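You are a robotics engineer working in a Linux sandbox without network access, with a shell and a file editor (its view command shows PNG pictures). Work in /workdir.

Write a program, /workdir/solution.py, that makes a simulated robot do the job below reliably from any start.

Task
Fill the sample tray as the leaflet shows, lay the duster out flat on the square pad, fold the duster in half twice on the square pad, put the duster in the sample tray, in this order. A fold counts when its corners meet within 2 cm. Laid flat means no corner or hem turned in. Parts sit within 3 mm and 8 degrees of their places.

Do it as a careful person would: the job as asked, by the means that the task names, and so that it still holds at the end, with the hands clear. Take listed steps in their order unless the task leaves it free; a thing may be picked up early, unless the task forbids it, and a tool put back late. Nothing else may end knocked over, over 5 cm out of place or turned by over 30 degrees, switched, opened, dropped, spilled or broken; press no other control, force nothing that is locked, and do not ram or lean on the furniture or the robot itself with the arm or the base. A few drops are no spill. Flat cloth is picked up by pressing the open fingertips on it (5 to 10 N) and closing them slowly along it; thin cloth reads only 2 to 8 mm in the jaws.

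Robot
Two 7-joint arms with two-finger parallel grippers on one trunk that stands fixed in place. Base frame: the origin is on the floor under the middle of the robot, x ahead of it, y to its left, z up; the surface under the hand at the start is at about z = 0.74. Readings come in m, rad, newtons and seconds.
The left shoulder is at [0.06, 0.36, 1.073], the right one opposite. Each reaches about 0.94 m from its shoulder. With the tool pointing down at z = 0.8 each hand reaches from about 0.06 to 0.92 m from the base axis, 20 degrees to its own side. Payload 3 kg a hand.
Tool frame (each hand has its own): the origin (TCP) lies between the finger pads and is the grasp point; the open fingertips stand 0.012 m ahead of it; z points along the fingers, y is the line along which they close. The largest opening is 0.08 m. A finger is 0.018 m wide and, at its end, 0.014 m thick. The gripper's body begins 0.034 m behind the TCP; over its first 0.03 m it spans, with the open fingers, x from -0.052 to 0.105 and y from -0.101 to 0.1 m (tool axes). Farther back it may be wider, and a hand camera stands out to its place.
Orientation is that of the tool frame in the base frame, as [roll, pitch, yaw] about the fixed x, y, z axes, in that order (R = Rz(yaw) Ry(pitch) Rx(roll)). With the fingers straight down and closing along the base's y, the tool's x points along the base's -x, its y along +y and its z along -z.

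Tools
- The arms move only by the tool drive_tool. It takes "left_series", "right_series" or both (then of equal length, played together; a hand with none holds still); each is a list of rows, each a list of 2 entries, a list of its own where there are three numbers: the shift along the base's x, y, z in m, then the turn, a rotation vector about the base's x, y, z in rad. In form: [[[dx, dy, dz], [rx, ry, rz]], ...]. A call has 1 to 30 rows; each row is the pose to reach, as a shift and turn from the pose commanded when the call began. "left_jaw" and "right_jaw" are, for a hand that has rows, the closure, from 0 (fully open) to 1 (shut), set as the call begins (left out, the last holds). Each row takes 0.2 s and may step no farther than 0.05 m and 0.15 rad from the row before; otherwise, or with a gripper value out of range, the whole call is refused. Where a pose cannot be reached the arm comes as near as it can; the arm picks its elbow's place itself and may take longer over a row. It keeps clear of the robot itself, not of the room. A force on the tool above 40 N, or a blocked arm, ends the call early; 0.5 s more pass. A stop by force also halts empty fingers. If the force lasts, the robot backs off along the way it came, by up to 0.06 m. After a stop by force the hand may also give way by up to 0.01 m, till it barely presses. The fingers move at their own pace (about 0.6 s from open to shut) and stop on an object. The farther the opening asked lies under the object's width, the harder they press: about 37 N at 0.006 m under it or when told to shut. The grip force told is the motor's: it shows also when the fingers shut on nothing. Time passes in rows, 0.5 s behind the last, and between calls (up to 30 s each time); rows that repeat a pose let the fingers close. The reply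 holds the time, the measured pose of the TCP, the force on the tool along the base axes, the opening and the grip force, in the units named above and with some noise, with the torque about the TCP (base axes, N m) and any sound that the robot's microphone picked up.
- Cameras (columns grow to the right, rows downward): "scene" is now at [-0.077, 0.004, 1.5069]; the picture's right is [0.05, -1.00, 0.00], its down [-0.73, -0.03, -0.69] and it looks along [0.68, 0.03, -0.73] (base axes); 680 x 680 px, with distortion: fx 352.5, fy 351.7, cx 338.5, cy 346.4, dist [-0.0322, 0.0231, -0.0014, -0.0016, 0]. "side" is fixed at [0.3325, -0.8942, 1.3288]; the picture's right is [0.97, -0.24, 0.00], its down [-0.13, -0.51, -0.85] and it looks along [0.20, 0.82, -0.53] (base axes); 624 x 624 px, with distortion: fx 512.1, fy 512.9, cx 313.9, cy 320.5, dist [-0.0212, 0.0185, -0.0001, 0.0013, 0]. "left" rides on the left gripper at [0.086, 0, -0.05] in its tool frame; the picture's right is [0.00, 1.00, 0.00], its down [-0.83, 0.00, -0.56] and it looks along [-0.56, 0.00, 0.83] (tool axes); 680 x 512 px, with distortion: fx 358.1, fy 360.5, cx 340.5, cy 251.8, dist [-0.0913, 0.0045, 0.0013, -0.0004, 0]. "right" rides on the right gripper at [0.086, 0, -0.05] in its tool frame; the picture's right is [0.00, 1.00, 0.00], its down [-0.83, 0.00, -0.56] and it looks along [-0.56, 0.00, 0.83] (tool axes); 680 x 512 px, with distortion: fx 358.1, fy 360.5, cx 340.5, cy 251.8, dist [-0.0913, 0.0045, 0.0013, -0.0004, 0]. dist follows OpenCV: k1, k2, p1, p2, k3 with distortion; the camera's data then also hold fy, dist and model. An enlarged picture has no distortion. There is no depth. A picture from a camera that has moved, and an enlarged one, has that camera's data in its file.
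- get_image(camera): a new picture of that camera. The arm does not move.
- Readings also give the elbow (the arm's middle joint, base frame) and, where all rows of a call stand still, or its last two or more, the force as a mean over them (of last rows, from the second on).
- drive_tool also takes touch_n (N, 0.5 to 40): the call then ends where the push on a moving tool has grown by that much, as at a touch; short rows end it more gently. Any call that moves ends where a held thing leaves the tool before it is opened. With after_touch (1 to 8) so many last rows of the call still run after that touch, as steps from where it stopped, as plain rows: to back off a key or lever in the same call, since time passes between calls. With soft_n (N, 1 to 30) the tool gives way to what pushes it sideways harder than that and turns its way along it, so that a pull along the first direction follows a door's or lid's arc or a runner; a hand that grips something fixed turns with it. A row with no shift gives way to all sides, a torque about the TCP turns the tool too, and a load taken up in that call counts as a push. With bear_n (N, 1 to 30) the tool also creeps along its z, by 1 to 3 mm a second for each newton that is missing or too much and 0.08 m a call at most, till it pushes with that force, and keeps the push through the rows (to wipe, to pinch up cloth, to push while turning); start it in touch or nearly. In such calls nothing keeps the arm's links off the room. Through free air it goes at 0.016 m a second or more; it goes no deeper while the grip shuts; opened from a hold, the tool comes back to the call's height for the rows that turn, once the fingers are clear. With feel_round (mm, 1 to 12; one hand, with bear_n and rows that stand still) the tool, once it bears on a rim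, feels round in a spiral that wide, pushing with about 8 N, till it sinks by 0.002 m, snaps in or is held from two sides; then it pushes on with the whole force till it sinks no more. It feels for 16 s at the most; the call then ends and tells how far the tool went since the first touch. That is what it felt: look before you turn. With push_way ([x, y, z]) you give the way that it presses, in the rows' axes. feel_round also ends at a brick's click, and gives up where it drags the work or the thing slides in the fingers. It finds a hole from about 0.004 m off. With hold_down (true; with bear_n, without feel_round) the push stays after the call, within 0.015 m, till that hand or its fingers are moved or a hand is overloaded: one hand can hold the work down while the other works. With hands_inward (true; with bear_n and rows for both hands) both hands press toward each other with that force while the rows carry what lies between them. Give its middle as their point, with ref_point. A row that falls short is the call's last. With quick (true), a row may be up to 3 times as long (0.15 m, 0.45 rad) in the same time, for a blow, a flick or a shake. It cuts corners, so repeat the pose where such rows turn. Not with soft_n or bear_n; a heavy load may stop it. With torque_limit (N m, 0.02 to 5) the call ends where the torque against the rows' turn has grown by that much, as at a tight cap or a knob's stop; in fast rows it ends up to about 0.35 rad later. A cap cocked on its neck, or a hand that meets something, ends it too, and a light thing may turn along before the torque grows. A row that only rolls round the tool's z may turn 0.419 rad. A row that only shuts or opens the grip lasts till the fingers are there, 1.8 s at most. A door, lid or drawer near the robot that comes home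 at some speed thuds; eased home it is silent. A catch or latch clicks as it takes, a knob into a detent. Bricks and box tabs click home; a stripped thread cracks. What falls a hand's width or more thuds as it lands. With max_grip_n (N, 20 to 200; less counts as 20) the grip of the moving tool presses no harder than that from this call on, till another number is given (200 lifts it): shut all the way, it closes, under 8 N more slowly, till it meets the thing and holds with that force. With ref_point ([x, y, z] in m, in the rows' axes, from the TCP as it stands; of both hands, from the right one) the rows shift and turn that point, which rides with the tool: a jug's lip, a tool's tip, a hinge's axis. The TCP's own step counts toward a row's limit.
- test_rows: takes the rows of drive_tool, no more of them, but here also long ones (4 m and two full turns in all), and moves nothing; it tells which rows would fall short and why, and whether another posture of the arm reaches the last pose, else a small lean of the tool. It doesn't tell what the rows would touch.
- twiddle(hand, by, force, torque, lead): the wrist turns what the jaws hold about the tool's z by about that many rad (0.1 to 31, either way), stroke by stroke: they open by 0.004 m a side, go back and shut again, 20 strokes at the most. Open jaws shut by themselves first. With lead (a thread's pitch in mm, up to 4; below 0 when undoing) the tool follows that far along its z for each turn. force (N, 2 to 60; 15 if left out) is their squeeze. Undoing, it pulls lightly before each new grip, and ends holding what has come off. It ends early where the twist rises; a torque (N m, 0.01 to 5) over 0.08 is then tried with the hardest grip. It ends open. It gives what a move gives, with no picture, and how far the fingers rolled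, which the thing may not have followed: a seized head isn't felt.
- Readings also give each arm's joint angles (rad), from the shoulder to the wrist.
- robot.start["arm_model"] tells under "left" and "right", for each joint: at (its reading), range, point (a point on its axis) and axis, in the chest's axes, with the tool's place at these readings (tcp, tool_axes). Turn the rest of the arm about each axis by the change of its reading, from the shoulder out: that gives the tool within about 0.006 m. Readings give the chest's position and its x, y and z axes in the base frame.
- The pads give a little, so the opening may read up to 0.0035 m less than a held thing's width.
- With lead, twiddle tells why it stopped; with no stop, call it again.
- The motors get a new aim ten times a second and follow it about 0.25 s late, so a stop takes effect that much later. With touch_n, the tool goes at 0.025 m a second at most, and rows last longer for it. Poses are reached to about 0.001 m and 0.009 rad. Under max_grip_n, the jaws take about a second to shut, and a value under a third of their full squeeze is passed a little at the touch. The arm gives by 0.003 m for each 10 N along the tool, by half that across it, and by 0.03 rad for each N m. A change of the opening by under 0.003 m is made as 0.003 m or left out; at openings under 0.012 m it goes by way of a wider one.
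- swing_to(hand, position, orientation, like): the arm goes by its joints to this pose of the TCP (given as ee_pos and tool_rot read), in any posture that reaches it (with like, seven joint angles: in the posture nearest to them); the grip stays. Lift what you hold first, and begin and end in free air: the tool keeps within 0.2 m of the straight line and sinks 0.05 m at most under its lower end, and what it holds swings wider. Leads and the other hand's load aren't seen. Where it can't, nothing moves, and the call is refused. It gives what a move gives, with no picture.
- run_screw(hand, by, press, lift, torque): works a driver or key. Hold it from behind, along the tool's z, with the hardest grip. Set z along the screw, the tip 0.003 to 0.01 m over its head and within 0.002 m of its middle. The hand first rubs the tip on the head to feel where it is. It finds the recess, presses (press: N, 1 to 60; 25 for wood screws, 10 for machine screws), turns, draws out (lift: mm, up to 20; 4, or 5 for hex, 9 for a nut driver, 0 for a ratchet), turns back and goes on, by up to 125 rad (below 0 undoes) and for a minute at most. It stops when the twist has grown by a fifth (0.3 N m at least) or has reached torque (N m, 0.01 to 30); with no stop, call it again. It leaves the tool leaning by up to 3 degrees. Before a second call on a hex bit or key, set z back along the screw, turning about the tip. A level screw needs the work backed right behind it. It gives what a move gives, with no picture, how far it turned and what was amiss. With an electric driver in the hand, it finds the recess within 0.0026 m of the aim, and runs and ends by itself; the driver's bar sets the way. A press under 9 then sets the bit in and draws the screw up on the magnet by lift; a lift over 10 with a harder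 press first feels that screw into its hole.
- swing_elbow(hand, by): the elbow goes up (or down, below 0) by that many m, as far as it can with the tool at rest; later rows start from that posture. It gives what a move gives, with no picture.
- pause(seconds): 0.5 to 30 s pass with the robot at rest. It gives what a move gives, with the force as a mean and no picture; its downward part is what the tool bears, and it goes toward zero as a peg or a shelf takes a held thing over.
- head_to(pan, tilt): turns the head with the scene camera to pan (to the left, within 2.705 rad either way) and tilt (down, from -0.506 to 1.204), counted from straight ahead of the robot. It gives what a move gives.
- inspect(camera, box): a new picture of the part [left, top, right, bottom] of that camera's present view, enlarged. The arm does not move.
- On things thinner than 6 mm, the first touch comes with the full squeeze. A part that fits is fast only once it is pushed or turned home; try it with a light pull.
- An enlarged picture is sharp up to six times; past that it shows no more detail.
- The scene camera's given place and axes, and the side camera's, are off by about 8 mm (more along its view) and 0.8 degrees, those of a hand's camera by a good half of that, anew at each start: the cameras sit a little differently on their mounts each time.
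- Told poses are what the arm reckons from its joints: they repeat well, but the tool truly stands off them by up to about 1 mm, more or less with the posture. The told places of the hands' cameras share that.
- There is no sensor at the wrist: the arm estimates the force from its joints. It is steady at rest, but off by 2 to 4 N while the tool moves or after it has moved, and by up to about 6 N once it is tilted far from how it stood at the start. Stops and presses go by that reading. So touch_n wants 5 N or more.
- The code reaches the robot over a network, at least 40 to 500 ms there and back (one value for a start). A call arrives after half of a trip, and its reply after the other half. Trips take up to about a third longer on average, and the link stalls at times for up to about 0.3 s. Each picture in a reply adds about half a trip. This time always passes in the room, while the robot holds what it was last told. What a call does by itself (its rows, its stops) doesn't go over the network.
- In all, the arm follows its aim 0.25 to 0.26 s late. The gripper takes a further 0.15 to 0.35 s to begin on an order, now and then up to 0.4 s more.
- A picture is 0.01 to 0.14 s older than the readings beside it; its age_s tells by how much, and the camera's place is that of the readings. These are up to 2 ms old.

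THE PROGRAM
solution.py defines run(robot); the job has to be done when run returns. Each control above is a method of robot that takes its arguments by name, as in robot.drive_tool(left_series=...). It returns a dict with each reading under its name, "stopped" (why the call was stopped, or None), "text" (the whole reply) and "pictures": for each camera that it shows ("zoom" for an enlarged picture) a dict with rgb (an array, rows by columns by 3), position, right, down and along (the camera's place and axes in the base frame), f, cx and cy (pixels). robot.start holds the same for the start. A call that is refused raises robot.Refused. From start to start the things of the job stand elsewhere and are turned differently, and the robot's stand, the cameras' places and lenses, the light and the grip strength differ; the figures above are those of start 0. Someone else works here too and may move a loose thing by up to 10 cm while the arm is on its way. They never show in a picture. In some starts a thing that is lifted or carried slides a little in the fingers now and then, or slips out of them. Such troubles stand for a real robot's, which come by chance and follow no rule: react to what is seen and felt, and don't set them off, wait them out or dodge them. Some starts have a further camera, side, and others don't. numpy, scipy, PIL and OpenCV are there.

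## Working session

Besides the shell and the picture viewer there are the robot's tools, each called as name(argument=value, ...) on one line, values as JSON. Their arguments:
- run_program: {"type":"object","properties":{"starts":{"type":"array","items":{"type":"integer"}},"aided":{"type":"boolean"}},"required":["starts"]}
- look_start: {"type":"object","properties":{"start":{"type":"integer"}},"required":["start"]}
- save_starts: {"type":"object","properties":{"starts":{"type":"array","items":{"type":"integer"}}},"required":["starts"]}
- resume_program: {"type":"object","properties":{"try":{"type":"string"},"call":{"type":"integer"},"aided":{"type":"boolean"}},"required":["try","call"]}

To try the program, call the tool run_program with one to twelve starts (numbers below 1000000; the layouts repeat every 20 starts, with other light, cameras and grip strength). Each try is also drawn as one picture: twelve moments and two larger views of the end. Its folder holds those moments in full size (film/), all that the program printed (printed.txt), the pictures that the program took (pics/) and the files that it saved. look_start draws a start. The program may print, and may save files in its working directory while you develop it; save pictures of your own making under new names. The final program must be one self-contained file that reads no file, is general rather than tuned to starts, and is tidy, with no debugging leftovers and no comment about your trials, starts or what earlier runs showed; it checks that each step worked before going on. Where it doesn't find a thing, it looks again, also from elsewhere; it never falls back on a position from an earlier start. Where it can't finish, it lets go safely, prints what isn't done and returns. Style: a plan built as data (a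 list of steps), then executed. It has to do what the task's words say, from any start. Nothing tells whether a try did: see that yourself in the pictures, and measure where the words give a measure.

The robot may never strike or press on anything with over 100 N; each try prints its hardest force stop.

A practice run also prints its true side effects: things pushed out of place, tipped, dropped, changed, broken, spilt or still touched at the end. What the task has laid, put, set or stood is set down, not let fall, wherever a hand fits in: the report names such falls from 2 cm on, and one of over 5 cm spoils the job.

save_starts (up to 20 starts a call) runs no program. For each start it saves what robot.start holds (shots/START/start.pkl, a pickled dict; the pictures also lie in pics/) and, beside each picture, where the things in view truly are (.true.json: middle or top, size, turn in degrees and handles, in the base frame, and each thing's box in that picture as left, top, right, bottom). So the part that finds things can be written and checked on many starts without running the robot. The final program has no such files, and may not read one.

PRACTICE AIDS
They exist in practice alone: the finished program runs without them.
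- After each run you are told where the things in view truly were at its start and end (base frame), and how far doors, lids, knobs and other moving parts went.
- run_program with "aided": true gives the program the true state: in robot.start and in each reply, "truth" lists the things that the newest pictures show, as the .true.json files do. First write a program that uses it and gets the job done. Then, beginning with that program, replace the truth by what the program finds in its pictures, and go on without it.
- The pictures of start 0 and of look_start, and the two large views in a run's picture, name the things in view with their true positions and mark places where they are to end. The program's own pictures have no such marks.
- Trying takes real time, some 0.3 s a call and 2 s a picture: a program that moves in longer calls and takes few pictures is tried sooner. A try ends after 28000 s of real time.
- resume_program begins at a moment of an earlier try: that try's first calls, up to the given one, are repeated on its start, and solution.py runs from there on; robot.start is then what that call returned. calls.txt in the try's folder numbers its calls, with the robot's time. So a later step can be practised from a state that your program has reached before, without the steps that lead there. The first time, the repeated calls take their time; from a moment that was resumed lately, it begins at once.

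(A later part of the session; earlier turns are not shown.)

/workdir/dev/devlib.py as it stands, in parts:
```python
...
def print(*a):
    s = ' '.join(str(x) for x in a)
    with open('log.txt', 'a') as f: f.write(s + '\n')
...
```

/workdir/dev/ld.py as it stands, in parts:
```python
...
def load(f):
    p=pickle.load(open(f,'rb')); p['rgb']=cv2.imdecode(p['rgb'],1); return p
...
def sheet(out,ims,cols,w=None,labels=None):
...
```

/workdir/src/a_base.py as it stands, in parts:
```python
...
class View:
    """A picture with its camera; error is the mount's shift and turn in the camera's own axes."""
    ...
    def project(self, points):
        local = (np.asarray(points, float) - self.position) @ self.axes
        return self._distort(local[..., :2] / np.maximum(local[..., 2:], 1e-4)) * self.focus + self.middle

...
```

```bash
cd /workdir; for s in 3 4 10 13 15 7; do echo "== $s"; grep -E "NOTE|TROUBLE|stopped|reach|FELT|Error|real" runs/028_start$s/log.txt | cut -c1-330; grep DEPTH runs/028_start$s/log.txt | awk '{printf "%s ", $NF}'; echo; done; grep -E "RING|SITS" runs/028_start4/log.txt
```

```text
== 3
NOTE leaflet [ 0.872  -0.296   0.0611] [ 0.844 -0.3    0.096] 11
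   [27] t=44.1 drive_tool {'touch_n': 6} Rx6 [0.5241, -0.3663, 0.7711] F[-1.2, 0.2, 0.6] o=0.0369/35.1 stopped in row 6 (right hand): the force on the tool changed by as much as was asked; the commanded pose now lies on the row's line, as far along as the tool got
   [41] t=61.4 drive_tool {'touch_n': 6} Rx6 [0.5242, -0.3145, 0.7768] F[-1.6, -0.5, 1.9] o=0.037/34.7 stopped in row 5 (right hand): the force on the tool changed by as much as was asked; the commanded pose now lies on the row's line, as far along as the tool got
   [42] t=66.2 drive_tool {'bear_n': 6, 'feel_round': 5, 'push_way': [0, 0, -1]} Rx3 [0.5224, -0.3147, 0.7707] F[2.1, -0.5, 1.4] o=0.037/35.3 the right tool went since the first touch: [-0.0017, 0.0, 0.0003] stopped in row 3 (right hand): it sank and bears again, or is held from two sides; the commanded pose is now the measured 
  FELT white reflector [-1.8905 -0.8991 -0.3   ]
TROUBLE black reflector it is out of reach
   [58] t=86.4 drive_tool {'touch_n': 6} Rx6 [0.5248, -0.2101, 0.7784] F[0.6, -1.8, 2.1] o=0.0367/35.1 stopped in row 5 (right hand): the force on the tool changed by as much as was asked; the commanded pose now lies on the row's line, as far along as the tool got
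   [59] t=90.0 drive_tool {'bear_n': 6, 'feel_round': 5, 'push_way': [0, 0, -1]} Rx3 [0.5244, -0.2105, 0.7712] F[0.9, 0.0, 3.0] o=0.0367/34.2 the right tool went since the first touch: [-0.0004, -0.0002, -0.007] stopped in row 3 (right hand): it sank and bears again, or is held from two sides; the commanded pose is now the measu
  FELT gold reflector [ 0.2713 -0.6991  0.2   ]
   [73] t=109.4 drive_tool {'touch_n': 6} Rx6 [0.5248, -0.1584, 0.7771] F[0.9, -1.0, 2.9] o=0.0364/35.2 stopped in row 5 (right hand): the force on the tool changed by as much as was asked; the commanded pose now lies on the row's line, as far along as the tool got
   [74] t=111.9 drive_tool {'bear_n': 6, 'feel_round': 5, 'push_way': [0, 0, -1]} Rx3 [0.5238, -0.1583, 0.77] F[-0.6, -2.2, 2.4] o=0.0364/34.5 the right tool went since the first touch: [-0.0004, -0.0001, -0.0065] stopped in row 3 (right hand): it sank and bears again, or is held from two sides; the commanded pose is now the mea
  FELT silver reflector [-0.5478 -0.2991 -1.    ]
   [88] t=129.5 drive_tool {'touch_n': 6} Rx6 [0.4647, -0.3722, 0.7652] F[0.5, -3.0, 0.9] o=0.0253/35.0 stopped in row 6 (right hand): the force on the tool changed by as much as was asked; the commanded pose now lies on the row's line, as far along as the tool got
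   [102] t=146.3 drive_tool {'touch_n': 6} Rx6 [0.4646, -0.3273, 0.7657] F[-0.1, -1.3, 3.2] o=0.0259/34.7 stopped in row 6 (right hand): the force on the tool changed by as much as was asked; the commanded pose now lies on the row's line, as far along as the tool got
   [119] t=167.5 drive_tool {'touch_n': 6} Rx6 [0.465, -0.2839, 0.7718] F[0.8, 0.0, -0.5] o=0.0252/34.0 stopped in row 5 (right hand): the force on the tool changed by as much as was asked; the commanded pose now lies on the row's line, as far along as the tool got
   [120] t=174.2 drive_tool {'bear_n': 6, 'feel_round': 5, 'push_way': [0, 0, -1]} Rx3 [0.4645, -0.2845, 0.7653] F[0.0, 0.0, 1.5] o=0.0252/35.1 the right tool went since the first touch: [-0.0009, -0.0011, 0.0] stopped in row 3 (right hand): it sank and bears again, or is held from two sides; the commanded pose is now the measur
  FELT blue lens [-0.5015 -1.0208 -0.2   ]
   [134] t=193.1 drive_tool {'touch_n': 6} Rx6 [0.4652, -0.2397, 0.7718] F[1.4, -0.7, 3.4] o=0.0255/35.0 stopped in row 5 (right hand): the force on the tool changed by as much as was asked; the commanded pose now lies on the row's line, as far along as the tool got
   [135] t=197.4 drive_tool {'bear_n': 6, 'feel_round': 5, 'push_way': [0, 0, -1]} Rx3 [0.4637, -0.2397, 0.7651] F[1.3, -1.7, 1.4] o=0.0255/35.1 the right tool went since the first touch: [-0.0014, 0.0001, 0.0] stopped in row 3 (right hand): it sank and bears again, or is held from two sides; the commanded pose is now the measur
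  FELT green lens [-1.3177 -0.2208 -0.4   ]
   [149] t=217.7 drive_tool {'touch_n': 6} Rx6 [0.4654, -0.1951, 0.7736] F[1.3, -1.8, 2.8] o=0.0256/34.8 stopped in row 4 (right hand): the force on the tool changed by as much as was asked; the commanded pose now lies on the row's line, as far along as the tool got
   [150] t=221.3 drive_tool {'bear_n': 6, 'feel_round': 5, 'push_way': [0, 0, -1]} Rx3 [0.4645, -0.1964, 0.7657] F[0.6, 0.4, 2.3] o=0.0256/35.4 the right tool went since the first touch: [-0.0008, -0.0014, -0.0078] stopped in row 3 (right hand): it sank and bears again, or is held from two sides; the commanded pose is now the me
  FELT yellow lens [-0.7339 -1.1208  0.2   ]
   [164] t=239.2 drive_tool {'touch_n': 6} Rx6 [0.4654, -0.1516, 0.772] F[-0.4, -2.8, 2.8] o=0.0252/35.2 stopped in row 5 (right hand): the force on the tool changed by as much as was asked; the commanded pose now lies on the row's line, as far along as the tool got
   [165] t=245.1 drive_tool {'bear_n': 6, 'feel_round': 5, 'push_way': [0, 0, -1]} Rx3 [0.4646, -0.1533, 0.7654] F[0.0, 0.3, 3.1] o=0.0252/35.1 the right tool went since the first touch: [-0.0012, -0.0017, 0.0001] stopped in row 3 (right hand): it sank and bears again, or is held from two sides; the commanded pose is now the mea
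  FELT red lens [-0.6501 -2.0208 -0.1   ]
real 401.71971893310547
] ] ] ] ] ] ] ] ] ] 
== 4
NOTE leaflet [ 0.832  -0.218  -0.0611] [ 0.848  -0.218  -0.0436] 11
   [27] t=50.8 drive_tool {'touch_n': 6} Rx6 [0.5242, -0.3633, 0.7704] F[0.9, 0.6, 2.4] o=0.0371/38.2 stopped in row 6 (right hand): the force on the tool changed by as much as was asked; the commanded pose now lies on the row's line, as far along as the tool got
   [41] t=69.8 drive_tool {'touch_n': 6} Rx6 [0.5241, -0.3118, 0.7706] F[-0.1, -1.3, 0.6] o=0.037/37.7 stopped in row 6 (right hand): the force on the tool changed by as much as was asked; the commanded pose now lies on the row's line, as far along as the tool got
   [55] t=90.4 drive_tool {'touch_n': 6} Rx6 [0.5248, -0.2592, 0.7787] F[0.2, 0.1, 1.4] o=0.037/37.5 stopped in row 5 (right hand): the force on the tool changed by as much as was asked; the commanded pose now lies on the row's line, as far along as the tool got
   [56] t=94.8 drive_tool {'bear_n': 6, 'feel_round': 5, 'push_way': [0, 0, -1]} Rx3 [0.5247, -0.2613, 0.7707] F[-0.4, -0.7, 1.7] o=0.037/37.8 the right tool went since the first touch: [-0.0002, -0.0019, -0.0079] stopped in row 3 (right hand): it sank and bears again, or is held from two sides; the commanded pose is now the mea
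  FELT black reflector [ 1.0136 -1.5344 -0.3   ]
   [70] t=115.2 drive_tool {'touch_n': 6} Rx6 [0.5239, -0.2076, 0.7702] F[1.7, 0.7, 2.3] o=0.0363/37.9 stopped in row 6 (right hand): the force on the tool changed by as much as was asked; the commanded pose now lies on the row's line, as far along as the tool got
   [84] t=135.9 drive_tool {'touch_n': 6} Rx6 [0.5237, -0.1551, 0.7703] F[0.5, -0.6, 1.6] o=0.0367/37.8 stopped in row 6 (right hand): the force on the tool changed by as much as was asked; the commanded pose now lies on the row's line, as far along as the tool got
   [99] t=159.1 drive_tool {'right_jaw': 0.577} Rx1 [0.465, -0.3693, 0.7654] F[0.4, 0.9, 1.1] o=0.0343/0.1 stops so far: 1, the hardest at 40 N stopped in row 1 (right hand): the force on the tool passed its limit at 40 N (the readings are from after the stop); the commanded pose is now the measured one
   [112] t=178.1 drive_tool {'touch_n': 6} Rx6 [0.4657, -0.3257, 0.7653] F[-0.8, -0.2, 0.3] o=0.0252/38.2 stops so far: 1, the hardest at 40 N stopped in row 6 (right hand): the force on the tool changed by as much as was asked; the commanded pose now lies on the row's line, as far along as the tool got
   [126] t=196.8 drive_tool {'touch_n': 6} Rx6 [0.4648, -0.2816, 0.7653] F[1.5, -1.1, 1.4] o=0.0258/38.0 stops so far: 1, the hardest at 40 N stopped in row 6 (right hand): the force on the tool changed by as much as was asked; the commanded pose now lies on the row's line, as far along as the tool got
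   [127] t=198.1 drive_tool {'right_jaw': 0.577} Rx1 [0.4648, -0.2816, 0.7653] F[0.9, -0.8, 0.1] o=0.0337/0.3 stops so far: 2, the hardest at 40 N stopped in row 1 (right hand): the force on the tool passed its limit at 40 N (the readings are from after the stop); the commanded pose is now the measured one
   [140] t=217.3 drive_tool {'touch_n': 6} Rx6 [0.4646, -0.2367, 0.7653] F[-1.4, 0.1, 1.5] o=0.0252/37.4 stops so far: 2, the hardest at 40 N stopped in row 6 (right hand): the force on the tool changed by as much as was asked; the commanded pose now lies on the row's line, as far along as the tool got
   [154] t=238.8 drive_tool {'touch_n': 6} Rx6 [0.4652, -0.193, 0.7653] F[-0.2, -0.6, 2.7] o=0.0252/37.7 stops so far: 2, the hardest at 40 N stopped in row 6 (right hand): the force on the tool changed by as much as was asked; the commanded pose now lies on the row's line, as far along as the tool got
   [168] t=259.2 drive_tool {'touch_n': 6} Rx6 [0.465, -0.1495, 0.7655] F[-0.9, 0.0, 1.8] o=0.0256/37.8 stops so far: 2, the hardest at 40 N stopped in row 6 (right hand): the force on the tool changed by as much as was asked; the commanded pose now lies on the row's line, as far along as the tool got
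real 411.1352016925812
] ] ] ] ] ] ] ] ] ] ] 
== 10
NOTE leaflet [ 0.68   -0.182  -0.1833] [ 0.684 -0.178 -0.192] 11
   [27] t=47.3 drive_tool {'touch_n': 6} Rx6 [0.3737, -0.3151, 0.7708] F[1.2, -1.7, -0.8] o=0.0365/43.1 stopped in row 6 (right hand): the force on the tool changed by as much as was asked; the commanded pose now lies on the row's line, as far along as the tool got
   [41] t=63.8 drive_tool {'touch_n': 6} Rx6 [0.3737, -0.2614, 0.7785] F[-0.9, 0.2, 3.1] o=0.0368/42.5 stopped in row 4 (right hand): the force on the tool changed by as much as was asked; the commanded pose now lies on the row's line, as far along as the tool got
   [42] t=68.3 drive_tool {'bear_n': 6, 'feel_round': 5, 'push_way': [0, 0, -1]} Rx3 [0.3748, -0.2635, 0.7707] F[-1.5, -0.1, 0.0] o=0.0368/42.3 the right tool went since the first touch: [0.0011, -0.0022, -0.0076] stopped in row 3 (right hand): it sank and bears again, or is held from two sides; the commanded pose is now the mea
  FELT white reflector [ 1.7939 -1.5456 -0.3   ]
   [56] t=86.4 drive_tool {'touch_n': 6} Rx6 [0.3738, -0.2106, 0.7794] F[-1.9, -0.1, -0.5] o=0.0363/42.4 stopped in row 4 (right hand): the force on the tool changed by as much as was asked; the commanded pose now lies on the row's line, as far along as the tool got
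   [57] t=89.6 drive_tool {'bear_n': 6, 'feel_round': 5, 'push_way': [0, 0, -1]} Rx3 [0.3743, -0.2113, 0.772] F[-1.7, 0.2, 1.0] o=0.0363/42.9 the right tool went since the first touch: [0.0007, -0.0006, -0.0066] stopped in row 3 (right hand): it sank and bears again, or is held from two sides; the commanded pose is now the measu
  FELT black reflector [ 1.2066 -0.7456  1.    ]
   [70] t=109.8 drive_tool {'touch_n': 6} Rx6 [0.3729, -0.1586, 0.7774] F[0.1, 0.3, 0.2] o=0.0368/42.4 stopped in row 5 (right hand): the force on the tool changed by as much as was asked; the commanded pose now lies on the row's line, as far along as the tool got
   [71] t=113.0 drive_tool {'bear_n': 6, 'feel_round': 5, 'push_way': [0, 0, -1]} Rx3 [0.3734, -0.159, 0.7704] F[-1.6, -0.7, 0.7] o=0.0368/42.2 the right tool went since the first touch: [0.0003, -0.0002, -0.0067] stopped in row 3 (right hand): it sank and bears again, or is held from two sides; the commanded pose is now the mea
  FELT gold reflector [ 0.8193 -0.4455 -0.6   ]
   [85] t=134.4 drive_tool {'touch_n': 6} Rx6 [0.3728, -0.1053, 0.7783] F[-3.3, -0.9, -0.4] o=0.0361/43.6 stopped in row 5 (right hand): the force on the tool changed by as much as was asked; the commanded pose now lies on the row's line, as far along as the tool got
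   [86] t=141.0 drive_tool {'bear_n': 6, 'feel_round': 5, 'push_way': [0, 0, -1]} Rx3 [0.3747, -0.1069, 0.7713] F[-1.1, 0.1, 1.5] o=0.0361/42.4 the right tool went since the first touch: [0.0016, -0.0011, 0.0] stopped in row 3 (right hand): it sank and bears again, or is held from two sides; the commanded pose is now the measure
  FELT silver reflector [ 1.432  -0.5454  0.3   ]
   [100] t=161.3 drive_tool {'touch_n': 6} Rx6 [0.3138, -0.3211, 0.7669] F[-1.1, 0.4, 1.6] o=0.0256/42.6 stopped in row 6 (right hand): the force on the tool changed by as much as was asked; the commanded pose now lies on the row's line, as far along as the tool got
   [114] t=181.4 drive_tool {'touch_n': 6} Rx6 [0.3138, -0.2762, 0.7669] F[-0.9, -0.1, -0.2] o=0.0254/43.1 stopped in row 6 (right hand): the force on the tool changed by as much as was asked; the commanded pose now lies on the row's line, as far along as the tool got
   [128] t=198.9 drive_tool {'touch_n': 6} Rx6 [0.3145, -0.2327, 0.7662] F[-0.7, -2.3, -1.7] o=0.0252/43.0 stops so far: 1, the hardest at 40 N stopped in row 6 (right hand): the force on the tool passed its limit at 40 N (the readings are from after the stop); the commanded pose is now the measured one
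   [142] t=216.6 drive_tool {'touch_n': 6} Rx6 [0.3141, -0.1883, 0.765] F[0.7, 0.2, -1.5] o=0.0251/43.4 stops so far: 1, the hardest at 40 N stopped in row 6 (right hand): the force on the tool changed by as much as was asked; the commanded pose now lies on the row's line, as far along as the tool got
   [156] t=237.2 drive_tool {'touch_n': 6} Rx6 [0.3142, -0.1447, 0.7665] F[-0.6, 0.0, 1.7] o=0.0252/43.6 stops so far: 1, the hardest at 40 N stopped in row 6 (right hand): the force on the tool changed by as much as was asked; the commanded pose now lies on the row's line, as far along as the tool got
   [170] t=257.0 drive_tool {'touch_n': 6} Rx6 [0.3144, -0.0999, 0.7724] F[-0.2, -1.5, 0.0] o=0.0256/43.4 stops so far: 1, the hardest at 40 N stopped in row 5 (right hand): the force on the tool changed by as much as was asked; the commanded pose now lies on the row's line, as far along as the tool got
   [171] t=260.9 drive_tool {'bear_n': 6, 'feel_round': 5, 'push_way': [0, 0, -1]} Rx3 [0.3154, -0.1005, 0.7654] F[-1.7, -0.2, 2.3] o=0.0256/43.1 the right tool went since the first touch: [0.0008, -0.0006, -0.007] stops so far: 1, the hardest at 40 N stopped in row 3 (right hand): it sank and bears again, or is held from two si
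  FELT red lens [ 1.2219 -0.3445 -0.1   ]
   [172] t=262.1 drive_tool {'right_jaw': 0.577} Rx1 [0.3152, -0.1008, 0.7654] F[-0.6, -0.1, 0.3] o=0.0296/0.1 stops so far: 2, the hardest at 40 N stopped in row 1 (right hand): the force on the tool passed its limit at 40 N (the readings are from after the stop); the commanded pose is now the measured one
real 439.3741500377655
] ] ] ] ] ] ] ] ] ] ] 
== 13
NOTE leaflet [ 0.844  -0.19   -0.0785] [ 0.858  -0.196  -0.0611] 11
   [27] t=53.1 drive_tool {'touch_n': 6} Rx6 [0.5236, -0.2144, 0.7702] F[-0.8, -1.5, 1.8] o=0.0372/24.1 stopped in row 6 (right hand): the force on the tool changed by as much as was asked; the commanded pose now lies on the row's line, as far along as the tool got
   [41] t=76.5 drive_tool {'touch_n': 6} Rx6 [0.5237, -0.162, 0.7775] F[-2.2, -1.1, 1.1] o=0.0369/23.3 stopped in row 5 (right hand): the force on the tool changed by as much as was asked; the commanded pose now lies on the row's line, as far along as the tool got
   [42] t=84.8 drive_tool {'bear_n': 6, 'feel_round': 5, 'push_way': [0, 0, -1]} Rx3 [0.5231, -0.1648, 0.771] F[-0.8, -1.0, 1.3] o=0.0363/22.8 the right tool went since the first touch: [-0.0012, -0.0022, 0.0003] stopped in row 3 (right hand): it sank and bears again, or is held from two sides; the commanded pose is now the meas
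  FELT white reflector [-0.2504 -2.6974  0.    ]
TROUBLE black reflector its ring is not in sight
   [67] t=125.1 drive_tool {'touch_n': 6} Rx6 [0.5237, -0.0584, 0.7714] F[-2.5, -0.4, 2.0] o=0.0366/24.1 stopped in row 6 (right hand): the force on the tool changed by as much as was asked; the commanded pose now lies on the row's line, as far along as the tool got
   [81] t=150.0 drive_tool {'touch_n': 6} Rx6 [0.5234, -0.0063, 0.7701] F[-2.3, -1.4, 0.2] o=0.0366/23.9 stopped in row 6 (right hand): the force on the tool changed by as much as was asked; the commanded pose now lies on the row's line, as far along as the tool got
   [96] t=178.2 drive_tool {'right_jaw': 0.577} Rx1 [0.4642, -0.2201, 0.7651] F[-2.1, -0.7, 0.5] o=0.0332/0.1 stops so far: 1, the hardest at 40 N stopped in row 1 (right hand): the force on the tool passed its limit at 40 N (the readings are from after the stop); the commanded pose is now the measured one
   [109] t=199.3 drive_tool {'touch_n': 6} Rx6 [0.4644, -0.175, 0.765] F[-0.1, -0.4, 3.3] o=0.026/24.1 stops so far: 1, the hardest at 40 N stopped in row 6 (right hand): the force on the tool changed by as much as was asked; the commanded pose now lies on the row's line, as far along as the tool got
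   [123] t=220.4 drive_tool {'touch_n': 6} Rx6 [0.4638, -0.1316, 0.7736] F[-2.7, 0.2, 0.5] o=0.0254/24.2 stops so far: 1, the hardest at 40 N stopped in row 4 (right hand): the force on the tool changed by as much as was asked; the commanded pose now lies on the row's line, as far along as the tool got
   [124] t=225.0 drive_tool {'bear_n': 6, 'feel_round': 5, 'push_way': [0, 0, -1]} Rx3 [0.4643, -0.1336, 0.7657] F[-1.5, -0.1, 2.0] o=0.0254/24.1 the right tool went since the first touch: [0.0001, -0.0023, -0.0079] stops so far: 1, the hardest at 40 N stopped in row 3 (right hand): it sank and bears again, or is held from two s
  FELT blue lens [ 0.2432 -1.61    0.2   ]
   [138] t=247.0 drive_tool {'touch_n': 6} Rx6 [0.4645, -0.0884, 0.7656] F[-2.8, -0.8, 0.4] o=0.0257/24.2 stops so far: 1, the hardest at 40 N stopped in row 6 (right hand): the force on the tool changed by as much as was asked; the commanded pose now lies on the row's line, as far along as the tool got
   [152] t=270.7 drive_tool {'touch_n': 6} Rx6 [0.4649, -0.0438, 0.7651] F[-3.3, -1.1, 2.3] o=0.026/24.4 stops so far: 1, the hardest at 40 N stopped in row 6 (right hand): the force on the tool changed by as much as was asked; the commanded pose now lies on the row's line, as far along as the tool got
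   [166] t=297.3 drive_tool {'touch_n': 6} Rx6 [0.4644, 0.0001, 0.771] F[-1.5, -2.0, 1.5] o=0.026/24.0 stops so far: 1, the hardest at 40 N stopped in row 5 (right hand): the force on the tool changed by as much as was asked; the commanded pose now lies on the row's line, as far along as the tool got
   [167] t=303.4 drive_tool {'bear_n': 6, 'feel_round': 5, 'push_way': [0, 0, -1]} Rx3 [0.4649, -0.0012, 0.7651] F[-1.2, 2.2, 1.6] o=0.026/24.3 the right tool went since the first touch: [0.0, -0.0012, 0.0001] stops so far: 1, the hardest at 40 N stopped in row 3 (right hand): it sank and bears again, or is held from two sides; 
  FELT red lens [ 0.8152 -1.41   -0.4   ]
real 466.2083752155304
] ] ] ] ] ] ] ] ] ] 
== 15
NOTE leaflet [ 0.71   -0.218   0.0087] [ 0.7    -0.212   0.0087] 11
   [27] t=45.5 drive_tool {'touch_n': 6} Rx6 [0.3742, -0.265, 0.7702] F[0.4, 0.4, 3.0] o=0.0364/34.7 stopped in row 6 (right hand): the force on the tool changed by as much as was asked; the commanded pose now lies on the row's line, as far along as the tool got
   [41] t=67.0 drive_tool {'touch_n': 6} Rx6 [0.3742, -0.2121, 0.7776] F[0.4, 0.8, 4.3] o=0.0368/35.0 stopped in row 5 (right hand): the force on the tool changed by as much as was asked; the commanded pose now lies on the row's line, as far along as the tool got
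   [42] t=70.2 drive_tool {'bear_n': 6, 'feel_round': 5, 'push_way': [0, 0, -1]} Rx3 [0.373, -0.2125, 0.7707] F[0.4, 2.2, 2.7] o=0.0368/34.9 the right tool went since the first touch: [-0.0007, -0.0006, -0.0072] stopped in row 3 (right hand): it sank and bears again, or is held from two sides; the commanded pose is now the measu
  FELT white reflector [-0.9241 -0.3454 -0.3   ]
TROUBLE black reflector its ring is not in sight
   [67] t=104.6 drive_tool {'touch_n': 6} Rx6 [0.3743, -0.1089, 0.7785] F[0.3, 1.1, 2.6] o=0.0367/34.9 stopped in row 5 (right hand): the force on the tool changed by as much as was asked; the commanded pose now lies on the row's line, as far along as the tool got
   [68] t=108.0 drive_tool {'bear_n': 6, 'feel_round': 5, 'push_way': [0, 0, -1]} Rx3 [0.3744, -0.1096, 0.771] F[0.5, 2.3, 1.6] o=0.0367/34.5 the right tool went since the first touch: [-0.0002, -0.0004, -0.0071] stopped in row 3 (right hand): it sank and bears again, or is held from two sides; the commanded pose is now the meas
  FELT gold reflector [ 0.7079 -1.2454  0.    ]
   [90] t=143.6 drive_tool {'touch_n': 6} Rx6 [0.3751, -0.0568, 0.7702] F[0.5, 0.0, 3.5] o=0.037/35.3 stopped in row 6 (right hand): the force on the tool changed by as much as was asked; the commanded pose now lies on the row's line, as far along as the tool got
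   [104] t=161.6 drive_tool {'touch_n': 6} Rx6 [0.3157, -0.2696, 0.7724] F[-0.4, 0.5, 2.5] o=0.0257/35.0 stopped in row 5 (right hand): the force on the tool changed by as much as was asked; the commanded pose now lies on the row's line, as far along as the tool got
   [105] t=163.3 drive_tool {'bear_n': 6, 'feel_round': 5, 'push_way': [0, 0, -1]} Rx3 [0.3158, -0.2694, 0.7665] F[1.0, 2.3, 4.0] o=0.0257/34.5 stops so far: 1, the hardest at 40 N stopped in row 3 (right hand): the force on the tool passed its limit at 40 N (the readings are from after the stop); the commanded pose is now the m
  FELT purple lens [-0.0419  0.6727  1.    ]
   [119] t=183.4 drive_tool {'touch_n': 6} Rx6 [0.3158, -0.2258, 0.7654] F[-2.7, 1.0, 2.1] o=0.0256/34.9 stops so far: 1, the hardest at 40 N stopped in row 6 (right hand): the force on the tool changed by as much as was asked; the commanded pose now lies on the row's line, as far along as the tool got
   [133] t=202.4 drive_tool {'touch_n': 6} Rx6 [0.316, -0.1825, 0.7657] F[-2.1, 0.4, 4.7] o=0.0254/35.3 stops so far: 1, the hardest at 40 N stopped in row 6 (right hand): the force on the tool changed by as much as was asked; the commanded pose now lies on the row's line, as far along as the tool got
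   [147] t=221.9 drive_tool {'touch_n': 6} Rx6 [0.3161, -0.1384, 0.7658] F[-1.6, 1.6, 3.2] o=0.0252/35.4 stops so far: 1, the hardest at 40 N stopped in row 6 (right hand): the force on the tool changed by as much as was asked; the commanded pose now lies on the row's line, as far along as the tool got
   [161] t=241.5 drive_tool {'touch_n': 6} Rx6 [0.3162, -0.0944, 0.7669] F[1.3, 1.4, 4.0] o=0.0253/35.3 stops so far: 1, the hardest at 40 N stopped in row 6 (right hand): the force on the tool changed by as much as was asked; the commanded pose now lies on the row's line, as far along as the tool got
   [175] t=259.5 drive_tool {'touch_n': 6} Rx6 [0.3166, -0.0507, 0.7724] F[0.6, 0.8, 1.9] o=0.0257/35.7 stops so far: 1, the hardest at 40 N stopped in row 5 (right hand): the force on the tool changed by as much as was asked; the commanded pose now lies on the row's line, as far along as the tool got
   [176] t=262.2 drive_tool {'bear_n': 6, 'feel_round': 5, 'push_way': [0, 0, -1]} Rx3 [0.316, -0.0509, 0.7652] F[-0.3, 1.3, 3.4] o=0.0257/35.1 the right tool went since the first touch: [0.0, -0.0003, -0.0065] stops so far: 1, the hardest at 40 N stopped in row 3 (right hand): it sank and bears again, or is held from two sides;
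  FELT red lens [ 0.0257 -0.6272 -0.3   ]
real 425.44609904289246
] ] ] ] ] ] ] ] ] ] 
== 7
NOTE leaflet [ 0.908  -0.13   -0.0436] [ 0.916   0.022  -0.0087] 11
   [27] t=44.5 drive_tool {'touch_n': 6} Rx6 [0.5754, -0.3149, 0.7781] F[-1.5, -1.1, 1.3] o=0.0372/32.1 stopped in row 4 (right hand): the force on the tool changed by as much as was asked; the commanded pose now lies on the row's line, as far along as the tool got
   [28] t=47.6 drive_tool {'bear_n': 6, 'feel_round': 5, 'push_way': [0, 0, -1]} Rx3 [0.5752, -0.3153, 0.7708] F[-0.8, -2.0, 1.7] o=0.0372/32.2 the right tool went since the first touch: [-0.0002, -0.0003, -0.007] stopped in row 3 (right hand): it sank and bears again, or is held from two sides; the commanded pose is now the mea
  FELT copper reflector [ 0.5808 -0.6535 -0.2   ]
   [42] t=63.3 drive_tool {'touch_n': 6} Rx6 [0.5749, -0.2618, 0.7779] F[-1.7, 1.0, 1.3] o=0.0372/31.8 stopped in row 5 (right hand): the force on the tool changed by as much as was asked; the commanded pose now lies on the row's line, as far along as the tool got
   [43] t=67.3 drive_tool {'bear_n': 6, 'feel_round': 5, 'push_way': [0, 0, -1]} Rx3 [0.5736, -0.2632, 0.7699] F[0.1, -1.8, 1.0] o=0.0372/32.0 the right tool went since the first touch: [-0.0015, -0.0012, -0.0078] stopped in row 3 (right hand): it sank and bears again, or is held from two sides; the commanded pose is now the mea
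  FELT white reflector [-0.8752 -0.9534 -1.1   ]
   [57] t=85.8 drive_tool {'touch_n': 6} Rx6 [0.5749, -0.2112, 0.7707] F[-0.7, 0.3, 1.7] o=0.0372/31.9 stopped in row 6 (right hand): the force on the tool changed by as much as was asked; the commanded pose now lies on the row's line, as far along as the tool got
   [71] t=102.8 drive_tool {'touch_n': 6} Rx6 [0.5756, -0.1592, 0.7778] F[-0.2, -0.6, 1.6] o=0.0369/32.2 stopped in row 5 (right hand): the force on the tool changed by as much as was asked; the commanded pose now lies on the row's line, as far along as the tool got
   [72] t=106.0 drive_tool {'bear_n': 6, 'feel_round': 5, 'push_way': [0, 0, -1]} Rx3 [0.5746, -0.1595, 0.7709] F[0.2, -1.6, 2.5] o=0.0369/32.0 the right tool went since the first touch: [-0.001, -0.0003, -0.007] stopped in row 3 (right hand): it sank and bears again, or is held from two sides; the commanded pose is now the meas
  FELT gold reflector [ 0.0126 -0.8534 -0.1   ]
   [86] t=124.8 drive_tool {'touch_n': 6} Rx6 [0.5739, -0.106, 0.7704] F[-0.5, 0.1, 1.6] o=0.0372/32.1 stopped in row 6 (right hand): the force on the tool changed by as much as was asked; the commanded pose now lies on the row's line, as far along as the tool got
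   [100] t=141.4 drive_tool {'touch_n': 6} Rx6 [0.5156, -0.3206, 0.7652] F[-0.8, -1.2, 2.5] o=0.0255/31.7 stops so far: 1, the hardest at 40 N stopped in row 6 (right hand): the force on the tool passed its limit at 40 N (the readings are from after the stop); the commanded pose is now the measured one
   [114] t=158.0 drive_tool {'touch_n': 6} Rx6 [0.5158, -0.2761, 0.7716] F[1.4, -1.2, 1.7] o=0.0257/31.6 stops so far: 1, the hardest at 40 N stopped in row 5 (right hand): the force on the tool changed by as much as was asked; the commanded pose now lies on the row's line, as far along as the tool got
   [115] t=160.7 drive_tool {'bear_n': 6, 'feel_round': 5, 'push_way': [0, 0, -1]} Rx3 [0.5155, -0.2764, 0.7653] F[0.0, -0.9, 0.2] o=0.0257/31.9 the right tool went since the first touch: [-0.0003, -0.0001, -0.0061] stops so far: 1, the hardest at 40 N stopped in row 3 (right hand): it sank and bears again, or is held from two s
  FELT pink lens [-0.0602 -0.1171 -0.2   ]
   [129] t=179.7 drive_tool {'touch_n': 6} Rx6 [0.5155, -0.2316, 0.766] F[-0.7, -1.3, 3.6] o=0.0252/31.9 stops so far: 1, the hardest at 40 N stopped in row 6 (right hand): the force on the tool changed by as much as was asked; the commanded pose now lies on the row's line, as far along as the tool got
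   [157] t=216.7 drive_tool {'touch_n': 6} Rx6 [0.5158, -0.1445, 0.7714] F[0.2, 0.1, -1.2] o=0.0252/32.8 stops so far: 1, the hardest at 40 N stopped in row 5 (right hand): the force on the tool changed by as much as was asked; the commanded pose now lies on the row's line, as far along as the tool got
   [158] t=222.5 drive_tool {'bear_n': 6, 'feel_round': 5, 'push_way': [0, 0, -1]} Rx3 [0.5151, -0.1454, 0.7653] F[0.0, -1.3, 0.9] o=0.0252/32.2 the right tool went since the first touch: [-0.0006, -0.0013, 0.0] stops so far: 1, the hardest at 40 N stopped in row 3 (right hand): it sank and bears again, or is held from two sides
  FELT yellow lens [-0.4025 -0.917  -0.2   ]
   [172] t=241.4 drive_tool {'touch_n': 6} Rx6 [0.5161, -0.1006, 0.7652] F[0.2, -0.4, 0.9] o=0.0252/32.1 stops so far: 1, the hardest at 40 N stopped in row 6 (right hand): the force on the tool changed by as much as was asked; the commanded pose now lies on the row's line, as far along as the tool got
real 402.00833678245544
] ] ] ] ] ] ] ] ] ] ] 
  RING copper reflector [-0.2  0.2] 0.7372086644172668
  SITS copper reflector [-0.8 -0.8] 0.9027115106582642
  RING white reflector [0.  0.2] 0.9416143298149109
  SITS white reflector [-0.8  0. ] 0.9503107070922852
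  RING black reflector [ 0.2 -0.4] 0.5750622153282166
  SITS black reflector [ 2.  -0.4] 0.5416162014007568
  RING gold reflector [ 0.  -0.4] 0.9267790913581848
  SITS gold reflector [-0.8 -0.8] 0.956638514995575
  RING silver reflector [0.2 0.4] 0.867294430732727
  SITS silver reflector [-0.4  0. ] 0.9548022747039795
  RING purple lens [-0.3  0.3] 0.9233740568161011
  SITS purple lens [-0.2  0.6] 0.7738668918609619
  RING pink lens [-0.3  0.1] 0.9286491870880127
  SITS pink lens [-1.  -0.6] 0.763999342918396
  RING blue lens [0.1 0.3] 0.9223114252090454
  SITS blue lens [-0.2  0.2] 0.7845768928527832
  RING green lens [-0.3  0.5] 0.9326141476631165
  SITS green lens [-0.6  0.2] 0.8108639717102051
  RING yellow lens [0.3 0.3] 0.9674729108810425
  SITS yellow lens [0.2 0.2] 0.8312627077102661
  RING red lens [0.3 0.3] 0.9442144632339478
  SITS red lens [-0.2 -0.6] 0.7799511551856995
```

```bash
cd /workdir/dev; python - <<'E'
from t4 import *
from PIL import Image
st=pickle.load(open('/workdir/shots/0/start.pkl','rb'))
ims=[]
pos=np.array(st['right_ee_pos']); R=Rotation.from_euler('xyz',st['right_tool_rot'])
for cam in ('scene','side'):
    v=View(st['pictures'][cam]); c=v.project(pos+[0,0,0.09]); r=90 if cam=='scene' else 170
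    k=600/(2*r); im=cv2.warpAffine(v.rgb,np.float32([[k,0,-k*(c[0]-r)],[0,k,-k*(c[1]-r)]]),(600,600),flags=cv2.INTER_CUBIC)
    P=lambda q: tuple(int(a) for a in (v.project(pos+R.apply(q))-c+r)*k)
    for z in (-0.034,-0.064):
        B=[(-0.052,-0.1,z),(0.105,-0.1,z),(0.105,0.1,z),(-0.052,0.1,z)]
        for i in range(4): cv2.line(im,P(B[i-1]),P(B[i]),(255,0,0),1)
    cv2.circle(im,P((0,0,0)),3,(0,255,0),-1); cv2.circle(im,P((0.086,0,-0.05)),3,(0,0,255),-1)
    ims.append(im)
for s in (7,3):
    fs=sorted(glob.glob(f'/workdir/runs/028_start{s}/p0*.pkl')); ims.append(load(fs[7])['rgb']); print(fs[7])
sheet('a.png',ims,2,600)
E
```

```text
/workdir/runs/028_start7/p017.pkl
/workdir/runs/028_start3/p017.pkl
```

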